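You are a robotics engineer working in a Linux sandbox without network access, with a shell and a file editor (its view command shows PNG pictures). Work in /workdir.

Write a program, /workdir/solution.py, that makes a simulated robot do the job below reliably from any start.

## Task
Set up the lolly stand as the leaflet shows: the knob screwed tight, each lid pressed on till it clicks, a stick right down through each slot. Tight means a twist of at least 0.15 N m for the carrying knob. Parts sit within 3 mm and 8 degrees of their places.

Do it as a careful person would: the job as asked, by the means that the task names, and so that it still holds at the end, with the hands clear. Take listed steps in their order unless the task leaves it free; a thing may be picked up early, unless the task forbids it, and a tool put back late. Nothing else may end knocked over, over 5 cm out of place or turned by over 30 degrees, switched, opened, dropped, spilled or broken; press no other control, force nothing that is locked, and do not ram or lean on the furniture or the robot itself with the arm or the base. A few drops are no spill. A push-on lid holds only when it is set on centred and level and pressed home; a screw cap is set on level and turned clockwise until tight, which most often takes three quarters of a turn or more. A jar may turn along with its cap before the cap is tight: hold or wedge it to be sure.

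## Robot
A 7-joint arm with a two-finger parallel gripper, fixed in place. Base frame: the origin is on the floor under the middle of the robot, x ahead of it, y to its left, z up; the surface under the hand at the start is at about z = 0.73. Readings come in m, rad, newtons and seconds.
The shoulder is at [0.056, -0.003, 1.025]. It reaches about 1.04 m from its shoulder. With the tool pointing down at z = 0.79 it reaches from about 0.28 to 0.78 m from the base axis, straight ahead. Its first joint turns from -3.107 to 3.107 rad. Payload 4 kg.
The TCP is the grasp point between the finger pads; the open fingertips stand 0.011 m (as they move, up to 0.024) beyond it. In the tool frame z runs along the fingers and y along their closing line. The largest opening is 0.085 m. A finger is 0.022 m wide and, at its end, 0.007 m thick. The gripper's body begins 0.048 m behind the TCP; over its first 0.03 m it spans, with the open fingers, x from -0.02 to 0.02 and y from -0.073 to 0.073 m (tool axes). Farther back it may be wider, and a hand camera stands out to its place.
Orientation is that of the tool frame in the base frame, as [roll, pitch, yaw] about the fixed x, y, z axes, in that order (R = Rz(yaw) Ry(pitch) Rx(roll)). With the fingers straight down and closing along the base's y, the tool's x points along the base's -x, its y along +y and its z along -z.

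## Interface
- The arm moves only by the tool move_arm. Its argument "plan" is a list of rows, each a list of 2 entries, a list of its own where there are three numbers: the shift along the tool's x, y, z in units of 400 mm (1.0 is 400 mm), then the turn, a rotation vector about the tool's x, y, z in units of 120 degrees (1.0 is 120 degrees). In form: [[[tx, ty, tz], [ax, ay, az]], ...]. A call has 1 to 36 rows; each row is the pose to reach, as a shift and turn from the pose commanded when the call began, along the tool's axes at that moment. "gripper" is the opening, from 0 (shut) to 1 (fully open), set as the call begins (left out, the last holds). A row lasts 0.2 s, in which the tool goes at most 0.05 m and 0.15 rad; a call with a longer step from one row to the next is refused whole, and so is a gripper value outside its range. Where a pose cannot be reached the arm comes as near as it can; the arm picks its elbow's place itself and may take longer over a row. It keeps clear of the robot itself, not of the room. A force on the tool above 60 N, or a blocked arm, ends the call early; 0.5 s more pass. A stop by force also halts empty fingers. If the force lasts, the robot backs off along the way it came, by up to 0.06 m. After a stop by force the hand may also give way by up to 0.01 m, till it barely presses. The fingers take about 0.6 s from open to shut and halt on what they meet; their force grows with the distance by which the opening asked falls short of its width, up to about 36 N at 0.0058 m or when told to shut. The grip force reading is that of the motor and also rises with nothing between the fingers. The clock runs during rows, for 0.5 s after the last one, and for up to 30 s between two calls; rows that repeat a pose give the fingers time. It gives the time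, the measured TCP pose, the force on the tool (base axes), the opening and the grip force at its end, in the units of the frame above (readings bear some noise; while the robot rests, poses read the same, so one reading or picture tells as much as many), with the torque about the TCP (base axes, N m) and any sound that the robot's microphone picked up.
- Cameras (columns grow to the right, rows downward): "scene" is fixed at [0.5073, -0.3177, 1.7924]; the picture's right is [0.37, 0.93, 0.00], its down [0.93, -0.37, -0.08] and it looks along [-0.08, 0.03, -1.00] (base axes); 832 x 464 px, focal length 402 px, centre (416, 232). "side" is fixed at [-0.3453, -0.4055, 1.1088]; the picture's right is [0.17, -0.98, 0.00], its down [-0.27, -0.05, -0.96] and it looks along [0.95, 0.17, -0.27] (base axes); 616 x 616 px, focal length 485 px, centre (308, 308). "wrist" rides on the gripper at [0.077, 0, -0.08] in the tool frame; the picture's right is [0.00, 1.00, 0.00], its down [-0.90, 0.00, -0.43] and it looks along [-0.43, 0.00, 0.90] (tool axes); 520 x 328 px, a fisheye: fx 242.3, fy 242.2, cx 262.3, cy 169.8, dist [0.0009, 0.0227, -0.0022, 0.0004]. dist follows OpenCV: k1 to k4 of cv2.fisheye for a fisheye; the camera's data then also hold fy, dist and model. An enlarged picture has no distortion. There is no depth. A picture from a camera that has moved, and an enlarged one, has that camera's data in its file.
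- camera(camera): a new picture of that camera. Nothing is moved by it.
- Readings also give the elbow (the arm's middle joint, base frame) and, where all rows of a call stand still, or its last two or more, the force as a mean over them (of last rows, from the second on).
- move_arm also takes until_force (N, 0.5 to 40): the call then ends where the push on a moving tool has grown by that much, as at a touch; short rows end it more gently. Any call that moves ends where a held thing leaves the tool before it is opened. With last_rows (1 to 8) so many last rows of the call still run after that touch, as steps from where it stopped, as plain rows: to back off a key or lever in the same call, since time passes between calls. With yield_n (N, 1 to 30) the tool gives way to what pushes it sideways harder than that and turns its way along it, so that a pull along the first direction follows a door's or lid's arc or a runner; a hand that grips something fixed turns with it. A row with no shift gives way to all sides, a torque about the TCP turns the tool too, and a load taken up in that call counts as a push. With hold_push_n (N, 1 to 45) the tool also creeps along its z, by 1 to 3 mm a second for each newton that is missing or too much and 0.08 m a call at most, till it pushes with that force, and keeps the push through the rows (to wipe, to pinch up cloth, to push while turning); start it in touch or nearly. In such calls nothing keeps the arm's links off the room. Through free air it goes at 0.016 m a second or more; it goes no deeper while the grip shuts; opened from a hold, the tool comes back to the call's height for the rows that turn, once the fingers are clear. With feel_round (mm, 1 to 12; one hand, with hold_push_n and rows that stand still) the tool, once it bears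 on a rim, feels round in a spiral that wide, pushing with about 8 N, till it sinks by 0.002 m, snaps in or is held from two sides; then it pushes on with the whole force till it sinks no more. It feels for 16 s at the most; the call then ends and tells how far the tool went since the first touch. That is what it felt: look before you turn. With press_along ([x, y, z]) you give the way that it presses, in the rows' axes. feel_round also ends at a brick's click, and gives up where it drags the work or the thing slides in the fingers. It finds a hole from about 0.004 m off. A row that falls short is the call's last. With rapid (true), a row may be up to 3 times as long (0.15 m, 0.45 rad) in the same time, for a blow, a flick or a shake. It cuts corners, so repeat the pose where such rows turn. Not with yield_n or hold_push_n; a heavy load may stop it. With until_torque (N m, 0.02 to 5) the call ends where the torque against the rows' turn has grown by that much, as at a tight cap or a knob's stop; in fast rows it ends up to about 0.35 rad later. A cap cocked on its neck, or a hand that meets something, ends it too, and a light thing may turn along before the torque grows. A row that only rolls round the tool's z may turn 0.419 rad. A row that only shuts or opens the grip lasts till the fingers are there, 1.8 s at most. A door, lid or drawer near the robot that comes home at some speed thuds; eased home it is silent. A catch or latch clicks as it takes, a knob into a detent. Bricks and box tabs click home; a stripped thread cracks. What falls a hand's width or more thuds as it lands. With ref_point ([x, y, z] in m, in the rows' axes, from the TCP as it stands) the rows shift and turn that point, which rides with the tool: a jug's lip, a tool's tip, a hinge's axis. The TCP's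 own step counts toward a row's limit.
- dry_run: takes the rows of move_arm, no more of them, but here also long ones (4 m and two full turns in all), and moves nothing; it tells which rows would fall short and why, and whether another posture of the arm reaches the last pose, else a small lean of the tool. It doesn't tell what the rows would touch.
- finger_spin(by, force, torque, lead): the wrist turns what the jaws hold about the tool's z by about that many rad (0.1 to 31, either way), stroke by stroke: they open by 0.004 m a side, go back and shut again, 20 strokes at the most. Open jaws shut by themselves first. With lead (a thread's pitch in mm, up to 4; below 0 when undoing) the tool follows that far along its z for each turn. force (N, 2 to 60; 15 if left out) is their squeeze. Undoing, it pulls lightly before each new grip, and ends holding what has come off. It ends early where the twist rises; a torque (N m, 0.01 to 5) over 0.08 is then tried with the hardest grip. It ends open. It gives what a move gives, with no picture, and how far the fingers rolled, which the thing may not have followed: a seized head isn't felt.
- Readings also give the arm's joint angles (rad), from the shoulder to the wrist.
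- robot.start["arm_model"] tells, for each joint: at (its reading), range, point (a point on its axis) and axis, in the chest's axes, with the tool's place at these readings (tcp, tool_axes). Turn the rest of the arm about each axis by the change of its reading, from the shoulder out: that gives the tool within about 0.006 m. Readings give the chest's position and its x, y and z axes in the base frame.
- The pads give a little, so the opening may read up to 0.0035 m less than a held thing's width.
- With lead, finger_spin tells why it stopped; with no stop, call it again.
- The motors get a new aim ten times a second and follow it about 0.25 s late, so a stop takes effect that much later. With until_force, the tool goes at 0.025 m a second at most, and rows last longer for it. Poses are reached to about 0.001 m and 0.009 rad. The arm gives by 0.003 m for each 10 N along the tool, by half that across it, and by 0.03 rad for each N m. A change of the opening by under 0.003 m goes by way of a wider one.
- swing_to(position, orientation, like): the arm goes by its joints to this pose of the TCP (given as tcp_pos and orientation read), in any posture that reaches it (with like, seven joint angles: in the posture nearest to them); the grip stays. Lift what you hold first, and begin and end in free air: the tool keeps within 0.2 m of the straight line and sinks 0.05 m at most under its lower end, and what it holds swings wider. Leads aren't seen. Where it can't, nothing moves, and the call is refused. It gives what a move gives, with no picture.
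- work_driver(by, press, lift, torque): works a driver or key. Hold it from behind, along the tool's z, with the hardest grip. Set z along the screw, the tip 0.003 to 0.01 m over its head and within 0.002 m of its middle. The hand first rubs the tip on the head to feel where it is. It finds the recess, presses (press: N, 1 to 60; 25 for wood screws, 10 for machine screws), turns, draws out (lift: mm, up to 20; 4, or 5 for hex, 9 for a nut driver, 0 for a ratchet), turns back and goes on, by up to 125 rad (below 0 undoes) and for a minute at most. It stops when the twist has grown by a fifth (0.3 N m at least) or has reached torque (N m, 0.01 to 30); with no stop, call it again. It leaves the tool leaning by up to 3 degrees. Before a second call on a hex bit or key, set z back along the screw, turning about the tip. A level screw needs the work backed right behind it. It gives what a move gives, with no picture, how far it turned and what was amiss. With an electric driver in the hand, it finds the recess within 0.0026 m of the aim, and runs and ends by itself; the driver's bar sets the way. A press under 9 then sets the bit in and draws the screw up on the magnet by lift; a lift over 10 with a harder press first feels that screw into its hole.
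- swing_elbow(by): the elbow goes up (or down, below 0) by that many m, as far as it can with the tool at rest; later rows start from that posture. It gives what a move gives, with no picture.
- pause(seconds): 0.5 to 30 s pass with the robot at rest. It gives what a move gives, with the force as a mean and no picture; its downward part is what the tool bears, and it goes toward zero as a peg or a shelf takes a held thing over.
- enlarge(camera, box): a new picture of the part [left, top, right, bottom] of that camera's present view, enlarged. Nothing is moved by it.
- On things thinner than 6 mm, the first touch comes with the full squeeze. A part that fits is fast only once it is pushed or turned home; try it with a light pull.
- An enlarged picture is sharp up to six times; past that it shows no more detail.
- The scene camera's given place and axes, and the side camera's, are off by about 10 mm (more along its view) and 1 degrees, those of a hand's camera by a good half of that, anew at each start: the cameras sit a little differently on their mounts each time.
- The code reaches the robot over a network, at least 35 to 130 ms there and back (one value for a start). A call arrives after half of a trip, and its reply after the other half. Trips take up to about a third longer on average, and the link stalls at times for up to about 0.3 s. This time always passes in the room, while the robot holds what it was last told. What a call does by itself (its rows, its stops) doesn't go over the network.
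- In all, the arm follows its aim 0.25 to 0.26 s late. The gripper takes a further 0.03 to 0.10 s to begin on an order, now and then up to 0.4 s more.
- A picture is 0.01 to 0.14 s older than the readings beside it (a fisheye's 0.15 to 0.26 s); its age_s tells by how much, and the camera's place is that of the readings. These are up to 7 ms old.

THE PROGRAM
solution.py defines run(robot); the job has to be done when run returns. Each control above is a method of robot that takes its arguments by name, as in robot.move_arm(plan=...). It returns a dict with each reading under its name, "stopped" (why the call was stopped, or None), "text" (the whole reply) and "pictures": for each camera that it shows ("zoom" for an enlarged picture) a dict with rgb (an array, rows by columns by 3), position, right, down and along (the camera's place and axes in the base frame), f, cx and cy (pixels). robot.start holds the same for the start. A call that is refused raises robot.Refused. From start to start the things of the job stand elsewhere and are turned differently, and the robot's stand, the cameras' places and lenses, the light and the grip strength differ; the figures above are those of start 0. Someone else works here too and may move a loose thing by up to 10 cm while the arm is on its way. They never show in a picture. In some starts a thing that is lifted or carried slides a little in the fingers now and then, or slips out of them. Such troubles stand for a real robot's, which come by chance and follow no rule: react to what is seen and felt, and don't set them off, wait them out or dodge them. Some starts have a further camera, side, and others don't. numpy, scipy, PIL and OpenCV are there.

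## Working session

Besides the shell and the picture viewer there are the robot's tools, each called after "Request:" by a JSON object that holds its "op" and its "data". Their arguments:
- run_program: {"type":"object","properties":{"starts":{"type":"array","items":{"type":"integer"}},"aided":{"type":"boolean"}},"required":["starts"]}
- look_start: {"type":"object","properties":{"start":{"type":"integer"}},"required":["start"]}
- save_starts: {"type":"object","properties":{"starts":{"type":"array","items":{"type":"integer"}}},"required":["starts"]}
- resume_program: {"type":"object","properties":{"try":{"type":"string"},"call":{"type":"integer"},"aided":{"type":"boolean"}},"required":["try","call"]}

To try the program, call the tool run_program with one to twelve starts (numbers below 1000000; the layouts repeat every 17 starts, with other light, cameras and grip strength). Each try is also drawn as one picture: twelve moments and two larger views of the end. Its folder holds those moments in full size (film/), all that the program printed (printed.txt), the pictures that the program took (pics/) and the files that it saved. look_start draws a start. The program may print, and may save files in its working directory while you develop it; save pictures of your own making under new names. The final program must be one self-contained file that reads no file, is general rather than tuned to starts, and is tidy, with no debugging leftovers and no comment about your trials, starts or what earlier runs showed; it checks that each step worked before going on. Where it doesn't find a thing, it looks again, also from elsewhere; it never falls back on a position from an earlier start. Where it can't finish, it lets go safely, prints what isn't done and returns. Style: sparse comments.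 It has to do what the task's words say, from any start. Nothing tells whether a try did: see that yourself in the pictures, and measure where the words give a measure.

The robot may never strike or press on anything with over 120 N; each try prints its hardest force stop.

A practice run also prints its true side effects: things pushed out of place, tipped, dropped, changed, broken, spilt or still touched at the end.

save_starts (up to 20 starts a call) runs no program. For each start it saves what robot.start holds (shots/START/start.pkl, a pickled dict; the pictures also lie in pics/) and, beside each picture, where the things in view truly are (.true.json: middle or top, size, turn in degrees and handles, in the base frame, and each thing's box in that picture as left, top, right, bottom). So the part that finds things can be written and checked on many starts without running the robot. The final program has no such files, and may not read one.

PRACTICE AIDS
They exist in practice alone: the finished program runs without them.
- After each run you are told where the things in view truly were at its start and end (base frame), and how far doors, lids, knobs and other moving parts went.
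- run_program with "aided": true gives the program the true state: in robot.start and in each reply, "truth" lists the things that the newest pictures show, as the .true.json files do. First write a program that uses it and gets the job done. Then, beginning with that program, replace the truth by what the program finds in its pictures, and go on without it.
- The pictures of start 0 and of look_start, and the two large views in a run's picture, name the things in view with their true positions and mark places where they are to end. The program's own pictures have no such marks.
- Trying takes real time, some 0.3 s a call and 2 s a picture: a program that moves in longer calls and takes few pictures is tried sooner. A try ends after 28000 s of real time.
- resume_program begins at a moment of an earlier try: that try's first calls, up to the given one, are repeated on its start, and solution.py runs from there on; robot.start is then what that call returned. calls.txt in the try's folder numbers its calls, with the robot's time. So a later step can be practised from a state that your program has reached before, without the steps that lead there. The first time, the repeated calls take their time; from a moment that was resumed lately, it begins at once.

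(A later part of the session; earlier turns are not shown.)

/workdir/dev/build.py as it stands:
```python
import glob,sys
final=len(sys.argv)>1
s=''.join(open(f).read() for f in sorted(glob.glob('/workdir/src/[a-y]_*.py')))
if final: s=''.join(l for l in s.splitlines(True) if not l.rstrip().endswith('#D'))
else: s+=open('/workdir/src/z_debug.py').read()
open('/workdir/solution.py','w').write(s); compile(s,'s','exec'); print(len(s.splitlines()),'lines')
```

```bash
cd /workdir && python dev/build.py final && python dev/lint.py; wc solution.py; sed -n 1,560p solution.py
```

```text
1794 lines
undefined set()
 1794 10340 88922 solution.py
"""Sets up the lolly stand: ring holder, knob, moulds, lids and sticks, in the leaflet's order."""
from collections import namedtuple
from contextlib import suppress
from functools import partial
from itertools import islice, product

import cv2
import numpy as np
from numpy.linalg import inv
from scipy.ndimage import map_coordinates, maximum_filter
from scipy.spatial.distance import cdist
from scipy.spatial.transform import Rotation

UP = np.array([0., 0., 1.])


class Unfinished(Exception):
    """A step that could not be done."""


class Setback(Exception):
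    """A mishap that another attempt may mend."""


# ---------------------------------------------------------------- frames

def frame(axes=np.eye(3), origin=(0, 0, 0)):
    pose = np.eye(4)
    pose[:3, :3], pose[:3, 3] = axes, origin
    return pose


def turn(vector):
    return Rotation.from_rotvec(vector).as_matrix()


def rotvec(axes):
    return Rotation.from_matrix(axes).as_rotvec()


def twist(six):
    return frame(turn(six[3:6]), six[:3])


def upright(origin, yaw=0.):
    return frame(turn(yaw * UP), origin)


def spun(yaw):
    return frame(turn(yaw * UP))


def raised(pose, by):
    return frame(origin=by * UP) @ pose


def apply(pose, points):
    return points @ pose[:3, :3].T + pose[:3, 3]


def norm(vectors):
    return np.linalg.norm(vectors, axis=-1)


def unit(vectors):
    return vectors / np.maximum(norm(vectors), 1e-12)[..., None]


def level(angle):
    return np.stack([np.cos(angle), np.sin(angle), np.zeros_like(angle)], -1)


def lattice(xs, ys):
    return np.stack(np.meshgrid(xs, ys, [0.], indexing='ij'), -1)[:, :, 0]


def bearing(vector):
    return np.arctan2(vector[..., 1], vector[..., 0])


def wrap(angle, period=2 * np.pi):
    return (angle + period / 2) % period - period / 2


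def lean(pose):
    return np.arccos(np.clip(pose[2, 2], -1, 1))


def apart(one, other, shift, angle):
    return norm(one[:3, 3] - other[:3, 3]) > shift or norm(rotvec(one[:3, :3].T @ other[:3, :3])) > angle


def attitude(heading, tilt):
    """Tool axes with the camera's side toward `heading` and the fingers leaning that way by `tilt`."""
    return turn(heading * UP) @ turn([0, -tilt, 0]) @ np.diag([1., -1., -1.])


# ---------------------------------------------------------------- the hand

MOUNT = frame(attitude(np.pi / 2, 0) @ np.diag([1., -1., -1.]), (.0771, 0, -.0804))
MOUNT[:3, :3] = turn([0, -.445, 0]) @ MOUNT[:3, :3]


def fingertip(width):
    """How far the fingertips stand beyond the TCP."""
    return np.sqrt(.0571 ** 2 - (width / 2 - .0042) ** 2) - .0331


def hand_boxes(width):
    """The hand as boxes in the tool frame, each a low and a high corner."""
    gap, tip = width / 2, fingertip(width)
    finger = np.array([[(-.011, gap, tip - .038), (.011, gap + .007, tip)],
                       [(-.008, gap, tip - .04), (.008, gap + .0145, tip - .006)],
                       [(-.018, gap, tip - .06), (.018, gap + .034, tip - .039)],
                       [(-.018, .01, -.095), (.018, .061 + gap / 3, tip - .06)]])
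    body = [[(-.02, -.04, -.075), (.02, .04, -.048)],
            [(-.038, -.04, -.16), (.038, .04, -.075)],
            [(-.058, -.016, -.118), (-.034, .016, -.083)],
            [(.066, -.014, -.113), (.104, .014, -.078)],
            [(.03, -.045, -.162), (.08, .045, -.14)],
            [(-.044, -.044, -.35), (.044, .044, -.16)]]
    return np.concatenate([finger, np.sort(finger * [1, -1, 1], axis=1), body])


def hand_points(width):
    """Points along the edges and over the lower faces of the hand's boxes."""
    points = []
    for low, high in hand_boxes(width):
        pitch = .01 if high[2] > -.1 else .03
        axes = [np.linspace(a, b, int((b - a) / pitch) + 2) for a, b in zip(low, high)]
        grid = np.stack(np.meshgrid(*axes), -1).reshape(-1, 3)
        points.append(grid[(((grid == low) | (grid == high)).sum(1) >= 2) | (grid[:, 2] == high[2])])
    return np.concatenate(points)


# ---------------------------------------------------------------- the parts

# Radius against height; a part's frame lies in the middle of its foot.
PROFILE = {kind: np.array(nodes).T for kind, nodes in {
    'base': [(0, .078), (.004, .078), (.0041, .0127), (.0565, .0127), (.0566, .009), (.075, .009),
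             (.079, .004), (.0935, .004)],
    'holder': [(0, .017), (.022, .017)],
    'knob': [(0, .011), (.015, .011), (.0399, .0076), (.04, .0157), (.0535, .0157), (.058, .011)],
    'mould': [(0, .0138), (.026, .016), (.0528, .0181), (.053, .022), (.0552, .022), (.0554, .0184),
              (.074, .0184), (.075, .0175)],
    'lid': [(0, .022), (.0134, .022), (.0135, .009), (.022, .009)],
    'stick': [(z, .004) for z in np.linspace(0, .114, 9)],
    'rack': [(0, .022), (.035, .024)]}.items()}
RINGS = .062 * level(np.arange(6) * np.pi / 3)
SLOTS = np.array([(0, y, 0) for y in np.arange(-2.5, 3) * .032])
RACK = np.array([.024, .096, .035])
# How a part lies when it has fallen over, with its middle over the origin and its top toward x.
LYING = {'knob': frame(turn([0, 1.454, 0]), (-.029, 0, .0109)),
         'mould': frame(turn([0, 1.42, 0]), (-.037, 0, .0136)),
         'lid': frame(turn([0, np.pi / 2, 0]), (-.011, 0, .022)),
         'stick': frame(turn([0, np.pi / 2, 0]) @ turn(np.pi / 2 * UP), (-.057, 0, .001))}
UPTURNED = {kind: frame(turn([0, np.pi, 0]), PROFILE[kind][0, -1] * UP) for kind in ('lid', 'stick')}

# What an edge shows in: brightness of either sign, or a colour that is stronger inside.
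PLAIN, LIGHT, GREEN, PINK, WOOD, PALE_WOOD = range(6)


def circle(radius, z, channel, count=48, centre=0., side=1, bulge=0.):
    """Edge points as rows of place, tangent, outward direction, channel and rounding."""
    out = level((np.arange(count) + .5) * 2 * np.pi / count)
    return np.c_[out * radius + z * UP + centre, np.cross(UP, out), out * side, [(channel, bulge)] * count]


def segment(start, end, out, channel, count):
    share = np.arange(1, count + 1)[:, None] / (count + 1)
    return np.c_[start + (end - start) * share, [[*unit(end - start), *out, channel, 0]] * count]


def polygon(corners, channel, count, side=1):
    corners = np.array(corners)
    return np.vstack([segment(a, b, side * np.cross(unit(b - a), UP), channel, count)
                      for a, b in zip(corners, np.roll(corners, -1, 0))])


def hexagon(across, z, side=1):
    return polygon(level(np.radians(30 + 60 * np.arange(6))) * across / 3 ** .5 + z * UP, PLAIN, 5, side)


def rectangle(x, y, z, channel, count):
    return polygon([(x, y, z), (-x, y, z), (-x, -y, z), (x, -y, z)], channel, count)


def flanks(r0, z0, r1, z1, eye, channel, count):
    """The two outlines of a cone as the eye sees them."""
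    cosine = (r0 + (r1 - r0) / (z1 - z0) * (eye[2] - z0)) / max(norm(eye[:2]), 1e-6)
    if abs(cosine) > .9:
        return np.zeros((0, 11))
    sides = level(bearing(eye) + np.array([1, -1]) * np.arccos(cosine))
    return np.vstack([segment(out * r0 + z0 * UP, out * r1 + z1 * UP, out, channel, count) for out in sides])


def facing_away(edges, eye, margin=0.):
    return edges[(unit(eye - edges[:, :3]) * edges[:, 6:9]).sum(1) < margin]


def edge_model(kind, eye):
    """The edges that a part shows to an eye, both in the part's frame."""
    if kind == 'base':
        edges = [circle(.0766, .004, LIGHT, 96), circle(.0127, .0565, PLAIN, 36),
                 circle(.003, .0935, PLAIN, 12), flanks(.0127, .008, .0127, .0565, eye, PLAIN, 10)]
    elif kind == 'holder':
        rings = np.vstack([circle(radius, .0037, PLAIN, 30, centre, side)
                           for centre in RINGS for radius, side in ((.026, 1), (.019, -1))])
        edges = [facing_away(rings[norm(rings[:, :2]) > .038], eye, .05),
                 facing_away(np.vstack([circle(.017, .022, PLAIN, 24), hexagon(.017, .022, -1)]), eye, .2)]
    elif kind == 'knob':
        edges = [circle(r, z, PINK, 36) for r, z in ((.011, 0), (.0155, .04), (.0155, .0535), (.011, .058))]
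        edges += [flanks(.011, 0, .011, .015, eye, PINK, 6), flanks(.011, .015, .0076, .04, eye, PINK, 8),
                  flanks(.0155, .04, .0155, .0535, eye, PINK, 6)]
    elif kind == 'mould':
        edges = [circle(.0132, .0012, GREEN, bulge=.0009), circle(.0212, .0538, GREEN, bulge=.001),
                 circle(.0175, .0738, GREEN, bulge=.0009), circle(.0169, .074, LIGHT, side=-1, bulge=.0009),
                 flanks(.014, 0, .0183, .053, eye, GREEN, 12), flanks(.0184, .056, .0184, .074, eye, GREEN, 6)]
    elif kind == 'lid':
        edges = [circle(.022, 0, PINK, 64), circle(.022, .0134, PINK, 64),
                 flanks(.022, 0, .022, .0134, eye, PINK, 4)]
    elif kind == 'stick':
        out = unit(np.cross(UP, eye))
        corner = np.sign(out) * (.005, .001, 0)
        edges = [segment(side * corner + .004 * UP, side * corner + .11 * UP, side * out, WOOD, 24) for side in (1, -1)]
        if abs(eye[1]) > abs(eye[0]):
            edges += [segment(np.array([-.002, 0, z]), np.array([.002, 0, z]), side * UP, WOOD, 4)
                      for z, side in ((0, -1), (.114, 1))]
    else:
        edges = [rectangle(*RACK, WOOD, 30)]
    return np.vstack(edges)


def post_edges(_):
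    return np.vstack([hexagon(.016, .075), hexagon(.011, .079)])


def slot_edges(eye):
    foot = rectangle(.009, .0078, .0134, PLAIN, 12)
    slot = np.vstack(np.split(rectangle(.0056, .0015, .018, PLAIN, 12), 4)[::2])
    return np.vstack([rectangle(.009, .0078, .0215, PLAIN, 12), foot[((eye - foot[:, :3]) * foot[:, 6:9]).sum(1) > 0],
                      slot[((eye - slot[:, :3]) * slot[:, 6:9]).sum(1) < .8 * eye[2]]])


class Thing:
    def __init__(self, kind, pose):
        self.kind, self.pose = kind, pose

    @property
    def origin(self):
        return self.pose[:3, 3]

    @property
    def yaw(self):
        return bearing(self.pose[:3, 0])

    @property
    def fallen(self):
        return lean(self.pose) > .5

    def ball(self):
        """Middle and radius of a ball that holds the thing."""
        heights, radii = PROFILE[self.kind]
        radius = .1 if self.kind in ('holder', 'rack') else np.hypot(radii, heights - heights[-1] / 2).max()
        return apply(self.pose, heights[-1] / 2 * UP), radius

    def contains(self, points):
        local = apply(inv(self.pose), points)
        z, radius = local[..., 2], norm(local[..., :2])
        if self.kind in ('rack', 'stick'):
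            half = RACK * [1, 1, .5] if self.kind == 'rack' else np.array([.005, .0015, .057])
            return (abs(local - half[2] * UP) < half - .0003).all(-1)
        inside = radius < np.interp(z, *PROFILE[self.kind], left=0, right=0) - .0003
        if self.kind == 'holder':
            flat = level(wrap(bearing(local), np.pi / 3)) * radius[..., None]
            off = norm(flat - RINGS[0])
            spoke = (abs(flat[..., 1]) < .006) & (radius < .04)
            inside |= (z > 0) & (z < .0036) & (spoke | (off > .019) & (off < .026))
        return inside

    def blocks(self, points, ways, length):
        """Which rays, from points along unit ways, pass through the thing."""
        middle, radius = self.ball()
        nearest = ((middle - points) * ways).sum(1)
        near = (norm(points + ways * nearest[:, None] - middle) < radius) & (nearest > -radius)
        steps = nearest[near, None] + np.linspace(-radius, radius, 64)
        inside = self.contains(points[near, None] + ways[near, None] * steps[..., None])
        near[near] = (inside & (steps > .001) & (steps < length)).any(1)
        return near

    def discs(self):
        """Level discs that outline the thing, as rows of middle and radius in its own frame."""
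        if self.kind == 'rack':
            return np.array([(0, y, z, .027) for _, y, _ in SLOTS for z in (0, RACK[2])])
        discs = [(0, 0, z, r) for z, r in PROFILE[self.kind].T]
        return np.array(discs + [(x, y, .004, .026) for x, y, _ in RINGS if self.kind == 'holder'])

    def outline(self):
        rim = level(np.arange(12) * np.pi / 6)
        return apply(self.pose, np.vstack([disc[:3] + disc[3] * rim for disc in self.discs()]))

    def columns(self):
        """Upright cylinders that cover the thing, as rows of x, y, top and radius."""
        nodes = self.discs()
        return np.c_[apply(self.pose, nodes[:, :3]) + np.outer(nodes[:, 3] * np.sin(lean(self.pose)), UP), nodes[:, 3]]


# ---------------------------------------------------------------- pictures

class View:
    """A picture and its camera. `error` is the mounting error that all wrist views share."""

    def __init__(self, picture, error, width=.085):
        axes = np.array([picture[key] for key in ('right', 'down', 'along')]).T
        self.given = frame(Rotation.from_matrix(axes).as_matrix(), picture['position'])
        self.tool = self.given @ inv(MOUNT)
        self.error, self.width = error, width
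        self.focal = np.array([picture['f'], picture.get('fy', picture['f'])])
        self.centre = np.array([picture['cx'], picture['cy']]) - .5
        self.dist = picture.get('dist')
        self.rgb = cv2.GaussianBlur(picture['rgb'].astype(np.float32), (0, 0), .8)
        self.size = np.array(self.rgb.shape[1::-1])
        r, g, b = self.rgb.transpose(2, 0, 1)
        light = (r + g + b) / 3
        self.channels = np.array([light, light, g - (r + b) / 2, r - g, g - b])

    @property
    def pose(self):
        return self.given @ twist(self.error)

    @property
    def eye(self):
        return self.pose[:3, 3]

    def project(self, points):
        local = apply(inv(self.pose), points)
        if self.dist is None:
            return self.centre + self.focal * local[..., :2] / np.maximum(local[..., 2:], 1e-4)
        angle = np.arctan2(norm(local[..., :2]), local[..., 2])
        angle = angle * np.polyval([*self.dist[::-1], 1], np.minimum(angle, 1.3) ** 2)
        return self.centre + self.focal * unit(local[..., :2]) * angle[..., None]

    def covers(self, pixels):
        inside = ((pixels > 3) & (pixels < self.size - 4)).all(-1)
        return inside if self.dist is None else inside & (norm(pixels - self.centre) < 1.08 * self.focal[0])

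    def behind_hand(self, points, margin=.0005):
        start, end = apply(inv(self.tool), self.eye), apply(inv(self.tool), points)
        boxes = hand_boxes(self.width)[:9] + np.array([-margin, margin])[:, None]
        shares = (boxes[None] - start) / (end - start + 1e-9)[:, None, None]
        enter, leave = shares.min(2).max(-1), shares.max(2).min(-1)
        return ((enter < leave) & (enter > 0) & (enter < 1)).any(1)

    def colour(self, channel):
        """Where the picture has a part's colour, whatever the light and the camera's cast."""
        logs = np.log(self.rgb + 8)
        tints = (logs - logs.mean(2, keepdims=True)).reshape(-1, 3)
        bright = self.channels[LIGHT].ravel() > np.median(self.channels[LIGHT])
        r, g, b = (logs - np.median(tints[bright], 0)).transpose(2, 0, 1)
        mask = {GREEN: (g - r > .1) & (g - b > .3), PINK: (r - g > .25) & (b - g > -.06),
                WOOD: (r - g > .1) & (g - b > .17) & (r - b > .4), PALE_WOOD: (r > g) & (g - b > .13)}[channel]
        return mask.astype(np.float32)

    def sample(self, image, points):
        """An image's values at a grid of points; NaN where the view does not show them."""
        shown = np.ones(image.shape, np.uint8)
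        for low, high in hand_boxes(self.width)[:9] if self.dist is not None else []:
            corners = self.project(apply(self.tool, np.array(list(product(*zip(low - .002, high + .002))))))
            cv2.fillConvexPoly(shown, cv2.convexHull(corners.astype(np.int32)), 0)
        pixels = self.project(points).astype(np.float32)
        values = cv2.remap(np.where(shown, image, np.nan).astype(np.float32), pixels, None, cv2.INTER_LINEAR)
        return np.where(self.covers(pixels), values, np.nan)


class Edges:
    """The strength of a picture's edges across a thing's visible model edges, within a span."""

    def __init__(self, view, thing, others, span, model=None):
        eye = view.eye
        rows = (model or partial(edge_model, thing.kind))(apply(inv(thing.pose), eye))
        points = apply(thing.pose, rows[:, :3])
        ways, out = unit(eye - points), rows[:, 6:9] @ thing.pose[:3, :3].T
        across = unit(np.cross(rows[:, 3:6] @ thing.pose[:3, :3].T, ways))
        across *= np.sign((across * out).sum(1))[:, None]
        points = points + across * rows[:, 10:]
        channel, beside = rows[:, 9].astype(int), points + across * .0006
        hidden = ~view.covers(view.project(points)) | view.behind_hand(beside)
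        if model is None:
            behind = thing.blocks(beside, -ways, 1.) & (channel >= GREEN)
            hidden |= behind | thing.blocks(beside + ways * .002, ways, 1.) & (channel != LIGHT)
        for other in others:
            if other is not thing:
                hidden |= other.blocks(beside, ways, 1.)
        self.points, self.across, channel = points[~hidden], across[~hidden], channel[~hidden]
        self.step = norm(thing.ball()[0] - eye) / view.focal[0]
        self.half = max(int(span / self.step), 3)
        offsets = np.arange(-self.half - 1, self.half + 2) * self.step
        u, v = np.moveaxis(view.project(self.points[:, None] + self.across[:, None] * offsets[:, None]), -1, 0)
        values, light = (map_coordinates(view.channels, [u * 0 + which, v, u], order=1, mode='nearest')
                         for which in (channel[:, None], LIGHT))
        drop = (values[:, :-2] - values[:, 2:]) / (light.mean(1, keepdims=True) + 20)
        self.strength = np.where(channel[:, None] == PLAIN, abs(drop), drop)

    def support(self, shifts):
        """How well the edges would fit, for each shift of the thing."""
        index = np.rint(shifts @ self.across.T / self.step).astype(int) + self.half
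        padded = np.pad(np.tanh(np.maximum(self.strength, 0) / .08), ((0, 0), (1, 1)))
        return padded[np.arange(len(padded)), np.clip(index + 1, 0, 2 * self.half + 2)].sum(1)

    def offsets(self):
        """For each point the distance to the picture's edge, and whether there is one."""
        nearness = np.exp(-.5 * np.linspace(-1, 1, 2 * self.half + 1) ** 2)
        index = np.clip((self.strength * nearness).argmax(1), 1, 2 * self.half - 1)
        before, peak, after = (self.strength[np.arange(len(index)), index + k] for k in (-1, 0, 1))
        fraction = np.clip((after - before) / np.maximum(2 * (2 * peak - before - after), 1e-6), -1, 1)
        return (index - self.half + fraction) * self.step, (peak > .025) & (peak >= before) & (peak >= after)

    def equations(self, about):
        """Weighted rows that tie a small twist of the thing, in the frame `about`, to its edges."""
        offsets, found = self.offsets()
        noise = max(self.step, .0004)
        weight = found / noise / np.sqrt(1 + (offsets / noise) ** 2)
        points, across = apply(inv(about), self.points), self.across @ about[:3, :3]
        return np.c_[across, np.cross(points, across)] * weight[:, None], offsets * weight

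    def agreeing(self):
        offsets, found = self.offsets()
        return found & (abs(offsets) < max(self.step, .0006))


STANDING = np.array([.02, .02, 1e-5, 1e-5, 1e-5, .1])
NEARLY_STANDING = np.array([.02, .02, .003, 1e-5, 1e-5, .1])
ANY_WAY = np.array([.02, .02, .01, .2, .2, .1])


def solve(rows, wanted):
    return np.linalg.lstsq(np.vstack(rows), np.concatenate(wanted), rcond=None)[0]


def fit(views, group, others, search=.004, slack=STANDING, about=None, model=None):
    """Moves a rigid group of things onto its edges in the views. Returns the share that agrees.

    `slack` is how far each part of the twist may be expected to go, in the frame `about`."""
    about = frame(origin=group[0].ball()[0]) if about is None else about
    starts = [thing.pose for thing in group]

    def edges_at(six, span):
        for thing, start in zip(group, starts):
            thing.pose = about @ twist(six) @ inv(about) @ start
        return [Edges(view, thing, others, span, model) for view in views for thing in group]

    six = np.zeros(6)
    edges = edges_at(six, search * 1.5)
    steps = np.arange(-search, search, max(min(e.step for e in edges), search / 25))
    shifts = np.zeros((len(steps) ** 2, 3))
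    shifts[:, np.argsort(slack[:3])[1:]] = list(product(steps, steps))
    six[:3] = shifts[sum(e.support(shifts @ about[:3, :3].T) for e in edges).argmax()]
    for span in np.minimum((.003, .002, .0015, .0012, .001), search):
        rows, wanted = zip(*(e.equations(about @ twist(six)) for e in edges_at(six, span)))
        six += solve([*rows, np.diag(1 / slack)], [*wanted, -six / slack])
    agreeing = np.concatenate([e.agreeing() for e in edges_at(six, .0015)])
    return agreeing.sum() / max(len(agreeing), 25)


def fit_turned(view, group, others):
    """Fits a standing group that may have been turned about its first thing. Returns whether it fits."""
    axis, starts = upright(group[0].origin), [thing.pose for thing in group]
    trials = [(.35, starts)]
    for yaw in sorted(np.linspace(-.49, .49, 15), key=abs):
        for thing, start in zip(group, starts):
            thing.pose = axis @ spun(yaw) @ inv(axis) @ start
        share = [fit([view], group, others, search) for search in (.008, .003)][-1]
        trials.append((share, [thing.pose for thing in group]))
        if share > .65:
            break
    poses = max(trials, key=lambda trial: trial[0])[1]
    for thing, pose in zip(group, poses):
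        thing.pose = pose
    return poses is not starts


def fit_yaw(view, thing, model, span):
    """Turns a thing about its own axis, within a span, to where the edges of `model` fit best."""
    def support(pose):
        steps = np.linspace(-.0008, .0008, 7)
        edges = Edges(view, Thing(thing.kind, pose), [], .0015, model)
        return edges.support(lattice(steps, steps).reshape(-1, 3) @ pose[:3, :3].T).max() / max(len(edges.points), 1)

    poses = [thing.pose @ spun(yaw) for yaw in np.arange(-span / 2, span / 2, .04)]
    copy = Thing(thing.kind, max(poses, key=support))
    fit([view], [copy], [], .001, STANDING, copy.pose, model)
    thing.pose = frame(copy.pose[:3, :3], thing.origin)


def shows_wood(view, stick, low, high):
    """Whether the view has wood where the stick should be, between two heights over its foot."""
    shaft = lattice(np.linspace(-.003, .003, 5), np.linspace(low, high, 9))[..., [0, 2, 1]]
    wood, steps = view.colour(PALE_WOOD), np.linspace(-.002, .002, 9)
    shares = [np.nan_to_num(view.sample(wood, apply(stick.pose, shaft + (0, step, 0)))).mean() for step in steps]
    return max(shares) > .6


class Ground:
    """A square of the table, as a grid onto which views are laid flat."""

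    def __init__(self, centre, z, half=.55, cell=.0025):
        steps = np.arange(-half, half, cell)
        self.cell = cell
        self.points = lattice(steps, steps) + [*centre[:2], z]

    def lay(self, view, image, height=0.):
        return view.sample(image, self.points + height * UP)

    def slopes(self, view, height=0.):
        """The view's brightness gradient on the grid, squashed to a length under one."""
        light = self.lay(view, np.log(view.channels[LIGHT] + 8), height)
        slope = np.stack(np.gradient(light), -1)
        return slope / (norm(slope) + .04)[..., None]

    def disc(self, radius):
        size = int(radius / self.cell + 1)
        return (np.hypot(*np.mgrid[-size:size + 1, -size:size + 1]) * self.cell <= radius).astype(np.float32)

    def match(self, image, shape, yaws):
        """The pose at which `shape`, a test on level points, correlates best with the image."""
        size = int(.11 / self.cell)
        steps = np.arange(-size, size + 1) * self.cell
        # A faint chequer keeps the correlation defined where the image is blank.
        image = (np.nan_to_num(image) + .01 * (np.indices(image.shape).sum(0) % 2)).astype(np.float32)
        offsets, best = lattice(steps, steps), (-1, None)
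        for yaw in yaws:
            pattern = cv2.GaussianBlur(shape(offsets @ turn(yaw * UP)).astype(np.float32), (0, 0), .8)
            scores = cv2.matchTemplate(image, pattern, cv2.TM_CCOEFF_NORMED)
            i, j = np.unravel_index(scores.argmax(), scores.shape)
            if scores[i, j] > best[0]:
                best = (scores[i, j], upright(self.points[i + size, j + size], yaw))
        return best

    def line(self, slopes, length, angles):
        """The straight edge of that length that brightens most toward one of the angles."""
        grid, best = lattice(np.arange(.1, .55, self.cell), np.arange(-.55, .55, .005)), (-1, None)
        for angle in angles:
            points = apply(upright(self.points.mean((0, 1)), angle), grid)
            cells = ((points - self.points[0, 0]) / self.cell)[..., 1::-1].astype(np.float32)
            local = cv2.remap((slopes @ turn(angle * UP)[:2, :2]).astype(np.float32), cells, None, cv2.INTER_LINEAR)
            across = local[..., 0] - abs(local[..., 1])
            scores = cv2.blur(across, (int(length / .005), 1), borderType=cv2.BORDER_CONSTANT)
            if scores.max() > best[0]:
                best = (scores.max(), upright(points.reshape(-1, 3)[scores.argmax()], angle))
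        return best

    def peaks(self, scores, least):
        tops = (scores == maximum_filter(scores, 9)) & (scores > least)
        return self.points[tops][np.argsort(-scores[tops])]


def mean_of(layers, doubt=0.):
    """The mean over the layers that have a value; `doubt` counts against thin evidence."""
    return np.nansum(layers, 0) / np.maximum(np.isfinite(layers).sum(0) + doubt, 1e-6)
```

```bash
cd /workdir && sed -n 560,960p solution.py
```

```text
# ---------------------------------------------------------------- the scene

COLOUR = {'lid': PINK, 'knob': PINK, 'mould': GREEN, 'stick': WOOD, 'rack': WOOD}
# Height and radius of level cuts that lie inside a standing part.
CUTS = {'lid': [(.007, .021)],
        'knob': [(.007, .01), (.025, .008), (.047, .015)],
        'mould': [(.005, .013), (.035, .016), (.07, .018)]}
# Points on the leaning leaflet, from the middle of its foot.
LEAFLET = np.array([(x, y, 1.1 * x) for x in np.arange(.01, .21, .02) for y in np.arange(-.22, .23, .02)])


class Scene:
    """What is known of the table: its height, the things on it and what the hand must keep off."""

    def __init__(self):
        self.error = np.zeros(6)
        self.table = .73
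        self.things = []
        self.clutter = np.zeros((0, 4))
        self.walls = []
        self.leaflets = []

    def columns(self, *without):
        leaflets = [np.c_[apply(pose, LEAFLET), np.full(len(LEAFLET), .014)] for pose in self.leaflets]
        return np.vstack([self.clutter, *leaflets, *(thing.columns() for thing in self.things if thing not in without)])

    def wall_gap(self, points):
        return min([.015 - apply(inv(wall), points)[..., 0].max() for wall in self.walls], default=1.)

    def rough_middles(self, picture):
        """Where the green and the pink parts gather, from the room's camera."""
        view = View(picture, np.zeros(6))
        ground = Ground(np.zeros(2), self.table, 1.1, .005)
        middles = []
        for channel in (GREEN, PINK):
            points = ground.points[ground.lay(view, view.colour(channel), .03) > .5]
            points = points[norm(points[:, :2]) < 1.]
            middles.append(np.median(points, 0) if len(points) > 20 else None)
        return middles

    def find_holder(self, view, centre, height=0.):
        ground = Ground(centre, self.table + height)
        light = ground.lay(view, np.log(view.channels[LIGHT] + 8), .003)
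        blurred, shown = (cv2.GaussianBlur(layer.astype(np.float32), (0, 0), 5)
                          for layer in (np.nan_to_num(light), np.isfinite(light)))
        relief = np.clip(light - blurred / (shown + 1e-6), -.15, .15)
        shape = Thing('holder', upright(-.002 * UP))
        score, pose = ground.match(relief, shape.contains, np.radians(np.arange(0, 60, 5)))
        return Thing('holder', pose) if score > .3 else None

    def sight_holder(self, view, centre):
        """The holder as a view shows it before calibration, when it may seem too near or too far."""
        for height in (0, .015, -.015, .03, -.03):
            if holder := self.find_holder(view, centre, height):
                shares = [fit([view], [holder], [], .005, np.array([.02, .02, .02, .02, .02, .1])) for _ in range(2)]
                if shares[-1] > .75:
                    return holder
        return None

    def wood(self, views, centre, half=.6):
        ground = Ground(centre, self.table, half, .004)
        return ground, mean_of([ground.lay(view, view.colour(WOOD), RACK[2] - .005) for view in views], .3)

    def sight(self, kind, views, centre, half):
        """How well the rack or the stand's base shows at its likeliest pose, and that pose."""
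        if kind == 'rack':
            ground, wood = self.wood(views, centre, half)
            return ground.match(wood, lambda points: (abs(points) < RACK).all(-1), np.radians(np.arange(0, 180, 4)))
        ground = Ground(centre, self.table, half)
        rims = mean_of([norm(ground.slopes(view, .003)) for view in views], .5)
        return ground.match(rims, lambda points: abs(norm(points) - .078) < .002, [0.])

    def find_fixture(self, kind, views, centre):
        least_score, search, least_share = {'base': (.3, .004, .25), 'rack': (.5, .008, .2)}[kind]
        score, pose = self.sight(kind, views, centre, .6)
        thing = Thing(kind, pose)
        share = fit(views, [thing], self.things, search)
        return [thing] if score > least_score and share > least_share else []

    def find_clutter(self, views, centre, rack):
        """Other wooden things on the table, which may be tall."""
        ground, wood = self.wood(views, centre)
        solid = ground.points[::2, ::2][cv2.erode(wood, np.ones((3, 3)))[::2, ::2] > .7]
        solid = solid[(abs(apply(inv(rack.pose), solid)) > RACK + .02).any(1)]
        self.clutter = np.c_[solid + .1 * UP, np.full(len(solid), .006)]

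    def find_bounds(self, views, centre, outward):
        """The leaflet that leans behind the parts, and the table's sides, where walls may rise."""
        ground = Ground(centre, self.table)
        slopes = mean_of([ground.slopes(view) for view in views], .5)
        score, leaflet = ground.line(slopes, .41, outward + np.radians(np.arange(-65, 65, .5)))
        if score > .3:
            self.leaflets, outward = [leaflet], bearing(leaflet[:3, 0])
        sides = [ground.line(-slopes, .5, outward + np.radians(side + np.arange(-25, 25, .5))) for side in (90, -90)]
        self.walls = [pose for score, pose in sides if score > .3]

    def unexplained(self, view, kind):
        """Where a view has the colour of that kind of part; NaN where a known thing accounts for it."""
        mask = view.colour(PALE_WOOD if kind == 'stick' else COLOUR[kind])
        for thing in self.things:
            pixels = view.project(thing.outline())
            if COLOUR.get(thing.kind) == COLOUR[kind] and view.covers(pixels).any():
                cv2.fillConvexPoly(mask, cv2.convexHull(pixels.astype(np.int32)), np.nan)
        return mask

    def off_leaflet(self, ground, scores):
        """The scores without those that the leaflet's drawings cast on the ground behind it."""
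        for pose in self.leaflets:
            x, y, _ = np.moveaxis(apply(inv(pose), ground.points), -1, 0)
            scores = np.where((x > -.012) & (abs(y) < .22 + x / 3), 0, scores)
        return scores

    def best_fit(self, kind, poses, views, searches, slack=STANDING):
        """Of several guesses at a part's pose the one that fits best, with the share of its edges that agree."""
        parts = [Thing(kind, pose) for pose in poses]
        shares = [[fit(views, [part], self.things, search, slack) for search in searches][-1] for part in parts]
        return max(shares), parts[np.argmax(shares)]

    def find_standing(self, kind, views, centre, half=.55):
        """The parts of a kind that stand on end, best first, and are not among the known things."""
        ground, layers = Ground(centre, self.table, half), []
        for view in views:
            mask, filled = self.unexplained(view, kind), []
            for z, radius in CUTS[kind]:
                flat, disc = ground.lay(view, mask, z), ground.disc(radius)
                share, shown = (cv2.filter2D(layer.astype(np.float32), -1, disc / disc.sum())
                                for layer in (np.nan_to_num(flat), np.isfinite(flat)))
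                filled.append(np.where(shown > .9, share, np.nan))
            layers.append(np.mean(filled, 0))
        found, ends = [], [np.eye(4), UPTURNED[kind]] if kind in UPTURNED else [np.eye(4)]
        for place in ground.peaks(self.off_leaflet(ground, mean_of(layers, .1)), .65)[:25]:
            if all(norm(thing.origin[:2] - place[:2]) > .025 for thing in self.things + [part for _, part in found]):
                share, part = self.best_fit(kind, [upright(place) @ end for end in ends], views, [.006])
                if share > .45:
                    found.append((share, part))
        return [part for _, part in sorted(found, key=lambda pair: -pair[0])]

    def lying_shapes(self, kind, views, centre, half, rises):
        """The likeliest places of a part that lies level at one of the rises over the table."""
        ground, middle = Ground(centre, self.table, half), Thing(kind, LYING[kind]).ball()[0][2]
        cut, masks = Thing(kind, raised(LYING[kind], -middle)), [self.unexplained(view, kind) for view in views]
        layers = [[ground.lay(view, mask, middle + rise) for view, mask in zip(views, masks)] for rise in rises]
        images = np.array([self.off_leaflet(ground, mean_of(layer, .3)) ** 2 for layer in layers])
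        for _ in range(3):
            matches = [ground.match(image, cut.contains, np.radians(np.arange(0, 180, 6))) for image in images]
            (score, pose), rise = max(zip(matches, rises), key=lambda pair: pair[0][0])
            if score < .45:
                return
            yield raised(pose, rise)
            images[:, norm(ground.points - pose[:3, 3]) < .04] = 0

    def find_fallen(self, kind, views, centre, half):
        """A round part of that kind that lies on its side, if there is one."""
        for place in self.lying_shapes(kind, views, centre, half, [0]):
            poses = [place @ spun(yaw) @ LYING[kind] for yaw in (0, np.pi)]
            share, part = self.best_fit(kind, poses, views, [.01, .005])
            if share > .3:
                return [part]
        return []

    def find_stick(self, views, centre, half):
        """A stick that lies on the table or on other things, or leans on them. Its flat side is taken to be up."""
        for place in self.lying_shapes('stick', views, centre, half, np.arange(4) * .018):
            poses = [place @ frame(turn([0, slope, 0])) @ LYING['stick'] for slope in np.linspace(-.75, .75, 13)]
            on_edge = place @ LYING['stick'] @ spun(np.pi / 2)
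            share, stick = self.best_fit('stick', [*poses, on_edge], views, [.01, .005], ANY_WAY)
            if share > .55:
                ends = apply(stick.pose, np.outer([0, .114], UP))
                ends[:, 2] = np.where(ends[:, 2] < self.table + .0035, self.table + .001, ends[:, 2] - .001)
                along = unit(ends[1] - ends[0])
                across = unit(np.cross(UP, along))
                return [Thing('stick', frame(np.c_[across, np.cross(along, across), along], ends[0]))]
        return []

    def calibrate(self, views, things):
        """Fits the camera's mounting error, the table's height and the standing things together."""
        for span in (.003, .003, .002, .0015, .001, .001):
            blocks, wanted = [], []
            for view, (k, thing) in product(views, enumerate(things)):
                edges = Edges(view, thing, self.things, span)
                if edges.agreeing().sum() < .3 * len(edges.points):
                    continue
                own, offsets = edges.equations(thing.pose)
                block = np.zeros((len(own), 7 + 3 * len(things)))
                block[:, :6], block[:, 6] = -edges.equations(view.pose)[0], own[:, 2]
                block[:, 7 + 3 * k:10 + 3 * k] = own[:, [0, 1, 5]]
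                blocks.append(block)
                wanted.append(offsets)
            damping = np.diag(np.full(7 + 3 * len(things), 30.))
            change = solve([*blocks, damping], [*wanted, np.zeros(len(damping))])
            self.shift_calibration(change[:7])
            for thing, (x, y, yaw) in zip(things, change[7:].reshape(-1, 3)):
                thing.pose = thing.pose @ upright((x, y, 0), yaw)

    def shift_calibration(self, change):
        error = twist(self.error) @ twist(change[:6])
        self.error[:] = *error[:3, 3], *rotvec(error[:3, :3])
        self.table += change[6]
        for thing in self.things:
            thing.pose = raised(thing.pose, change[6])

    def calibrate_roughly(self, views, centre):
        """A first calibration, from where the holder seems to lie in each view. Returns the holder."""
        seen = []
        for view in views:
            if holder := self.sight_holder(view, centre):
                edges = Edges(view, holder, [], .002)
                offsets, good = edges.offsets()[0], edges.agreeing()
                seen.append((view, holder, edges.points[good], edges.across[good], offsets[good]))
        if len(seen) < 4:
            return None
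        holder = Thing('holder', upright([*seen[0][1].origin[:2], self.table], seen[0][1].yaw))
        sights = []
        for view, own, points, across, offsets in seen:
            relabel = spun(own.yaw - holder.yaw - wrap(own.yaw - holder.yaw, np.pi / 3))
            sights.append((view, apply(relabel @ inv(own.pose), points), across @ view.pose[:3, :3],
                           apply(inv(view.pose), points + across * offsets[:, None])))
        for _ in range(5):
            rows, wanted = [np.diag(np.repeat([.03, 0], [7, 3]))], [np.zeros(10)]
            for view, model, across, found in sights:
                points = apply(inv(view.pose) @ holder.pose, model)
                normal = across @ (inv(view.pose) @ holder.pose)[:3, :3]
                turning = np.cross(model, normal)[:, 2]
                rows.append(np.c_[-across, -np.cross(points, across), normal[:, [2, 0, 1]], turning])
                wanted.append(((found - points) * across).sum(1))
            change = solve(rows, wanted)
            self.shift_calibration(change[:7])
            holder.pose = holder.pose @ upright((*change[7:9], change[6]), change[9])
        return holder


# ---------------------------------------------------------------- the arm

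UPPER_ARM, FOREARM, WRIST_TO_TCP = .4208, .3143, .3096
REACH, MOST_BEND = .712, 1.95
# How far out the hand can stand upright over the post.
UPRIGHT_REACH = .675


class Arm:
    """Moves the tool through poses in the base frame and keeps track of where it is."""

    def __init__(self, robot):
        self.robot, self.reply = robot, robot.start
        self.shoulder = np.add(robot.start['chest position'], [*robot.start['arm_model']['point'][0][:2], 0])
        self.lens = robot.start['pictures']['wrist']
        self.pose, self.failed, self.clicked = self.measured(), [], False

    @property
    def width(self):
        return self.reply['width']

    def measured(self):
        return frame(Rotation.from_euler('xyz', self.reply['orientation']).as_matrix(), self.reply['tcp_pos'])

    def reach(self, places):
        return norm((places - self.shoulder)[..., :2])

    def wrist(self, pose):
        """The wrist's centre, seen from the shoulder."""
        return pose[:3, 3] - WRIST_TO_TCP * pose[:3, 2] - self.shoulder

    def elbow(self, pose):
        """The elbow at its highest, seen from the shoulder."""
        way, length = unit(self.wrist(pose)), norm(self.wrist(pose))
        along = (UPPER_ARM ** 2 - FOREARM ** 2 + length ** 2) / (2 * length)
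        return way * along + unit(UP - way * way[2]) * np.sqrt(max(UPPER_ARM ** 2 - along ** 2, 0))

    def bend(self, pose):
        return np.arccos(np.clip(unit(self.wrist(pose) - self.elbow(pose)) @ pose[:3, 2], -1, 1))

    def crook(self, pose):
        """How far the wrist stays bent wherever the elbow goes. Below zero it may turn over."""
        way = unit(self.wrist(pose))
        return np.arccos(way @ pose[:3, 2]) - np.arccos(min(way @ unit(self.wrist(pose) - self.elbow(pose)), 1))

    def winding(self, pose, near=0.):
        """How far the hand is wound from facing away from the shoulder."""
        return near + wrap(bearing(pose[:3, 1]) + np.pi / 2 - bearing(self.wrist(pose)) - near)

    def strain(self, pose):
        """A cost for coming near the arm's limits, or near a pose that has failed; infinite beyond the limits."""
        wrist, winding = self.wrist(pose), abs(self.winding(pose))
        if not .26 < norm(wrist) < REACH or norm(wrist[:2]) < .15 or self.bend(pose) > MOST_BEND or winding > 2.6:
            return np.inf
        straightness = np.interp(self.crook(pose), (-.3, .1, .3), (4, .2, 0))
        failures = sum(not apart(pose, other, .08, .3) for other in self.failed)
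        return .05 * winding ** 2 + 10 * max(norm(wrist) - .68, 0) + straightness + 2 * failures

    def within_reach(self, pose):
        wrist = self.wrist(pose)
        excess = norm(wrist[:2]) - np.sqrt(REACH ** 2 - wrist[2] ** 2)
        return frame(origin=-max(excess, 0) * level(bearing(wrist))) @ pose

    def path(self, goals, step=.04):
        """Poses from here through the goals, in steps that a row can take."""
        joints = self.reply['joint angles']
        poses, wound = [self.pose], self.winding(self.pose, joints[6] + joints[4] * np.cos(joints[5]))
        for goal in goals:
            start, ends = poses[-1], (poses[-1], goal)
            first, last = (bearing(self.wrist(end)) + by for end, by in zip(ends, (wound, self.winding(goal))))
            leaning = [turn(-by * UP) @ end[:3, :3] for end, by in zip(ends, (first, last))]
            tip, shift = rotvec(leaning[0].T @ leaning[1]), goal[:3, 3] - start[:3, 3]
            least = int(max(norm(shift) / step, np.hypot(last - first, norm(tip)) / .13)) + 1
            for count in range(least, 4 * least + 9):
                leg = []
                for share in np.arange(1, count + 1) / count:
                    axes = turn((first + (last - first) * share) * UP) @ leaning[0] @ turn(tip * share)
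                    leg.append(self.within_reach(frame(axes, start[:3, 3] + shift * share)))
                if norm(np.diff([pose[:3, 3] for pose in [start, *leg]], axis=0)).max() < .048:
                    break
            if count > 1 or norm(shift) > .0001 or norm(tip) + abs(last - first) > .001:
                poses += leg + leg[-1:]
            wound = self.winding(goal)
        return poses[1:]

    def run(self, poses, slack=.012, **options):
        """Follows the poses, a row each. Returns whether a touch that was asked for ended the move."""
        for first in range(0, len(poses), 36):
            steps = [inv(self.pose) @ pose for pose in poses[first:first + 36]]
            plan = [[(step[:3, 3] / .4).tolist(), (rotvec(step[:3, :3]) / np.radians(120)).tolist()] for step in steps]
            self.reply = self.robot.move_arm(plan=plan, **options)
            self.pose = self.pose @ steps[-1]
            self.clicked |= 'snap' in str(self.reply.get('heard'))
            stopped = 'the arm has met something' if 'leant on' in self.reply['text'] else self.reply['stopped']
            if stopped or norm(self.pose[:3, 3] - self.reply['tcp_pos']) > slack:
                self.pose = self.measured()
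                if not stopped or 'asked' not in stopped:
                    self.failed.append(poses[-1])
                    raise Setback(stopped or 'the arm fell short')
                return True
        return False

    def move(self, *goals, step=.04, **options):
        poses = self.path(goals, step) or [self.pose]
        return self.run(poses + poses[-1:], **options)

    def feel(self, goal, force, step=.004):
        """Goes slowly toward the goal till it meets that force. Returns whether it did."""
        return self.run(self.path([goal], step) or [self.pose], until_force=force)

    def press(self, goal, force):
        """Pushes toward the goal with that force at most, and eases off again."""
        if not self.run(self.path([goal], .002), np.inf, until_force=force):
            self.move(self.measured())

    def settle(self, goal):
        """Corrects what the arm has missed the goal by."""
        for _ in range(3):
            self.pose = self.measured()
            if not apart(self.pose, goal, .0005, .008):
                break
            self.move(goal)

    def grip(self, opening):
        self.run([self.pose] * 4, gripper=opening / .085)

    def raise_elbow(self):
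        drift = np.array(self.reply['elbow']) - self.shoulder - self.elbow(self.pose)
        if norm(drift) > .1:
            self.reply = self.robot.swing_elbow(by=float(min(abs(drift[2]) + .02, .4)))

    def astray(self):
        """Whether the shoulder or the wrist is turning over, so that its joints soon run out."""
        joints = self.reply['joint angles']
        return max(abs(joints[0] - bearing(self.wrist(self.pose))), abs(joints[4])) > 1.3 or joints[5] < 0

    def swing(self, pose):
        """Goes by the joints to a pose in free air, arriving with the elbow up."""
        like = [float(bearing(self.wrist(pose))), .3, 0, 1.5, 0, 1.3, float(self.winding(pose))]
        orientation = Rotation.from_matrix(pose[:3, :3]).as_euler('xyz').tolist()
        with suppress(self.robot.Refused):
            self.reply = self.robot.swing_to(position=pose[:3, 3].tolist(), orientation=orientation, like=like)
            self.pose = self.measured()

    def look(self, error, *balls):
        """A view from the hand: enlarged round the balls if there are any."""
        if balls:
            middles, radii = map(np.array, zip(*balls))
            local, lens = apply(inv(self.pose @ MOUNT @ twist(error)), middles), self.lens
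            pixels = unit(local[:, :2]) * np.arctan2(norm(local[:, :2]), local[:, 2])[:, None] * lens['f']
            spans = (np.arctan(radii / norm(local)) * lens['f'])[:, None] + 12
            low, high = (pixels - spans).min(0), (pixels + spans).max(0)
            size = np.array(lens['rgb'].shape[1::-1])
            half = int(np.clip((high - low).max() / 2, 44, size.min() / 2 - 2))
            u, v = np.clip((low + high) / 2 + (lens['cx'], lens['cy']), half + 1, size - half - 1).astype(int).tolist()
            box = [u - half, v - half, u + half, v + half]
            picture = self.robot.enlarge(camera='wrist', box=box)['pictures']['zoom']
        else:
            picture = self.robot.camera(camera='wrist')['pictures']['wrist']
        view = View(picture, error, self.width)
        self.pose = view.tool
        return view


# ---------------------------------------------------------------- planning

# width: between the pads; lows: the pads' lowest corner over the part's foot; opening: to come and go with;
# turns: in how many turns it fits its seat; entry: how far over its seat it can first touch;
```

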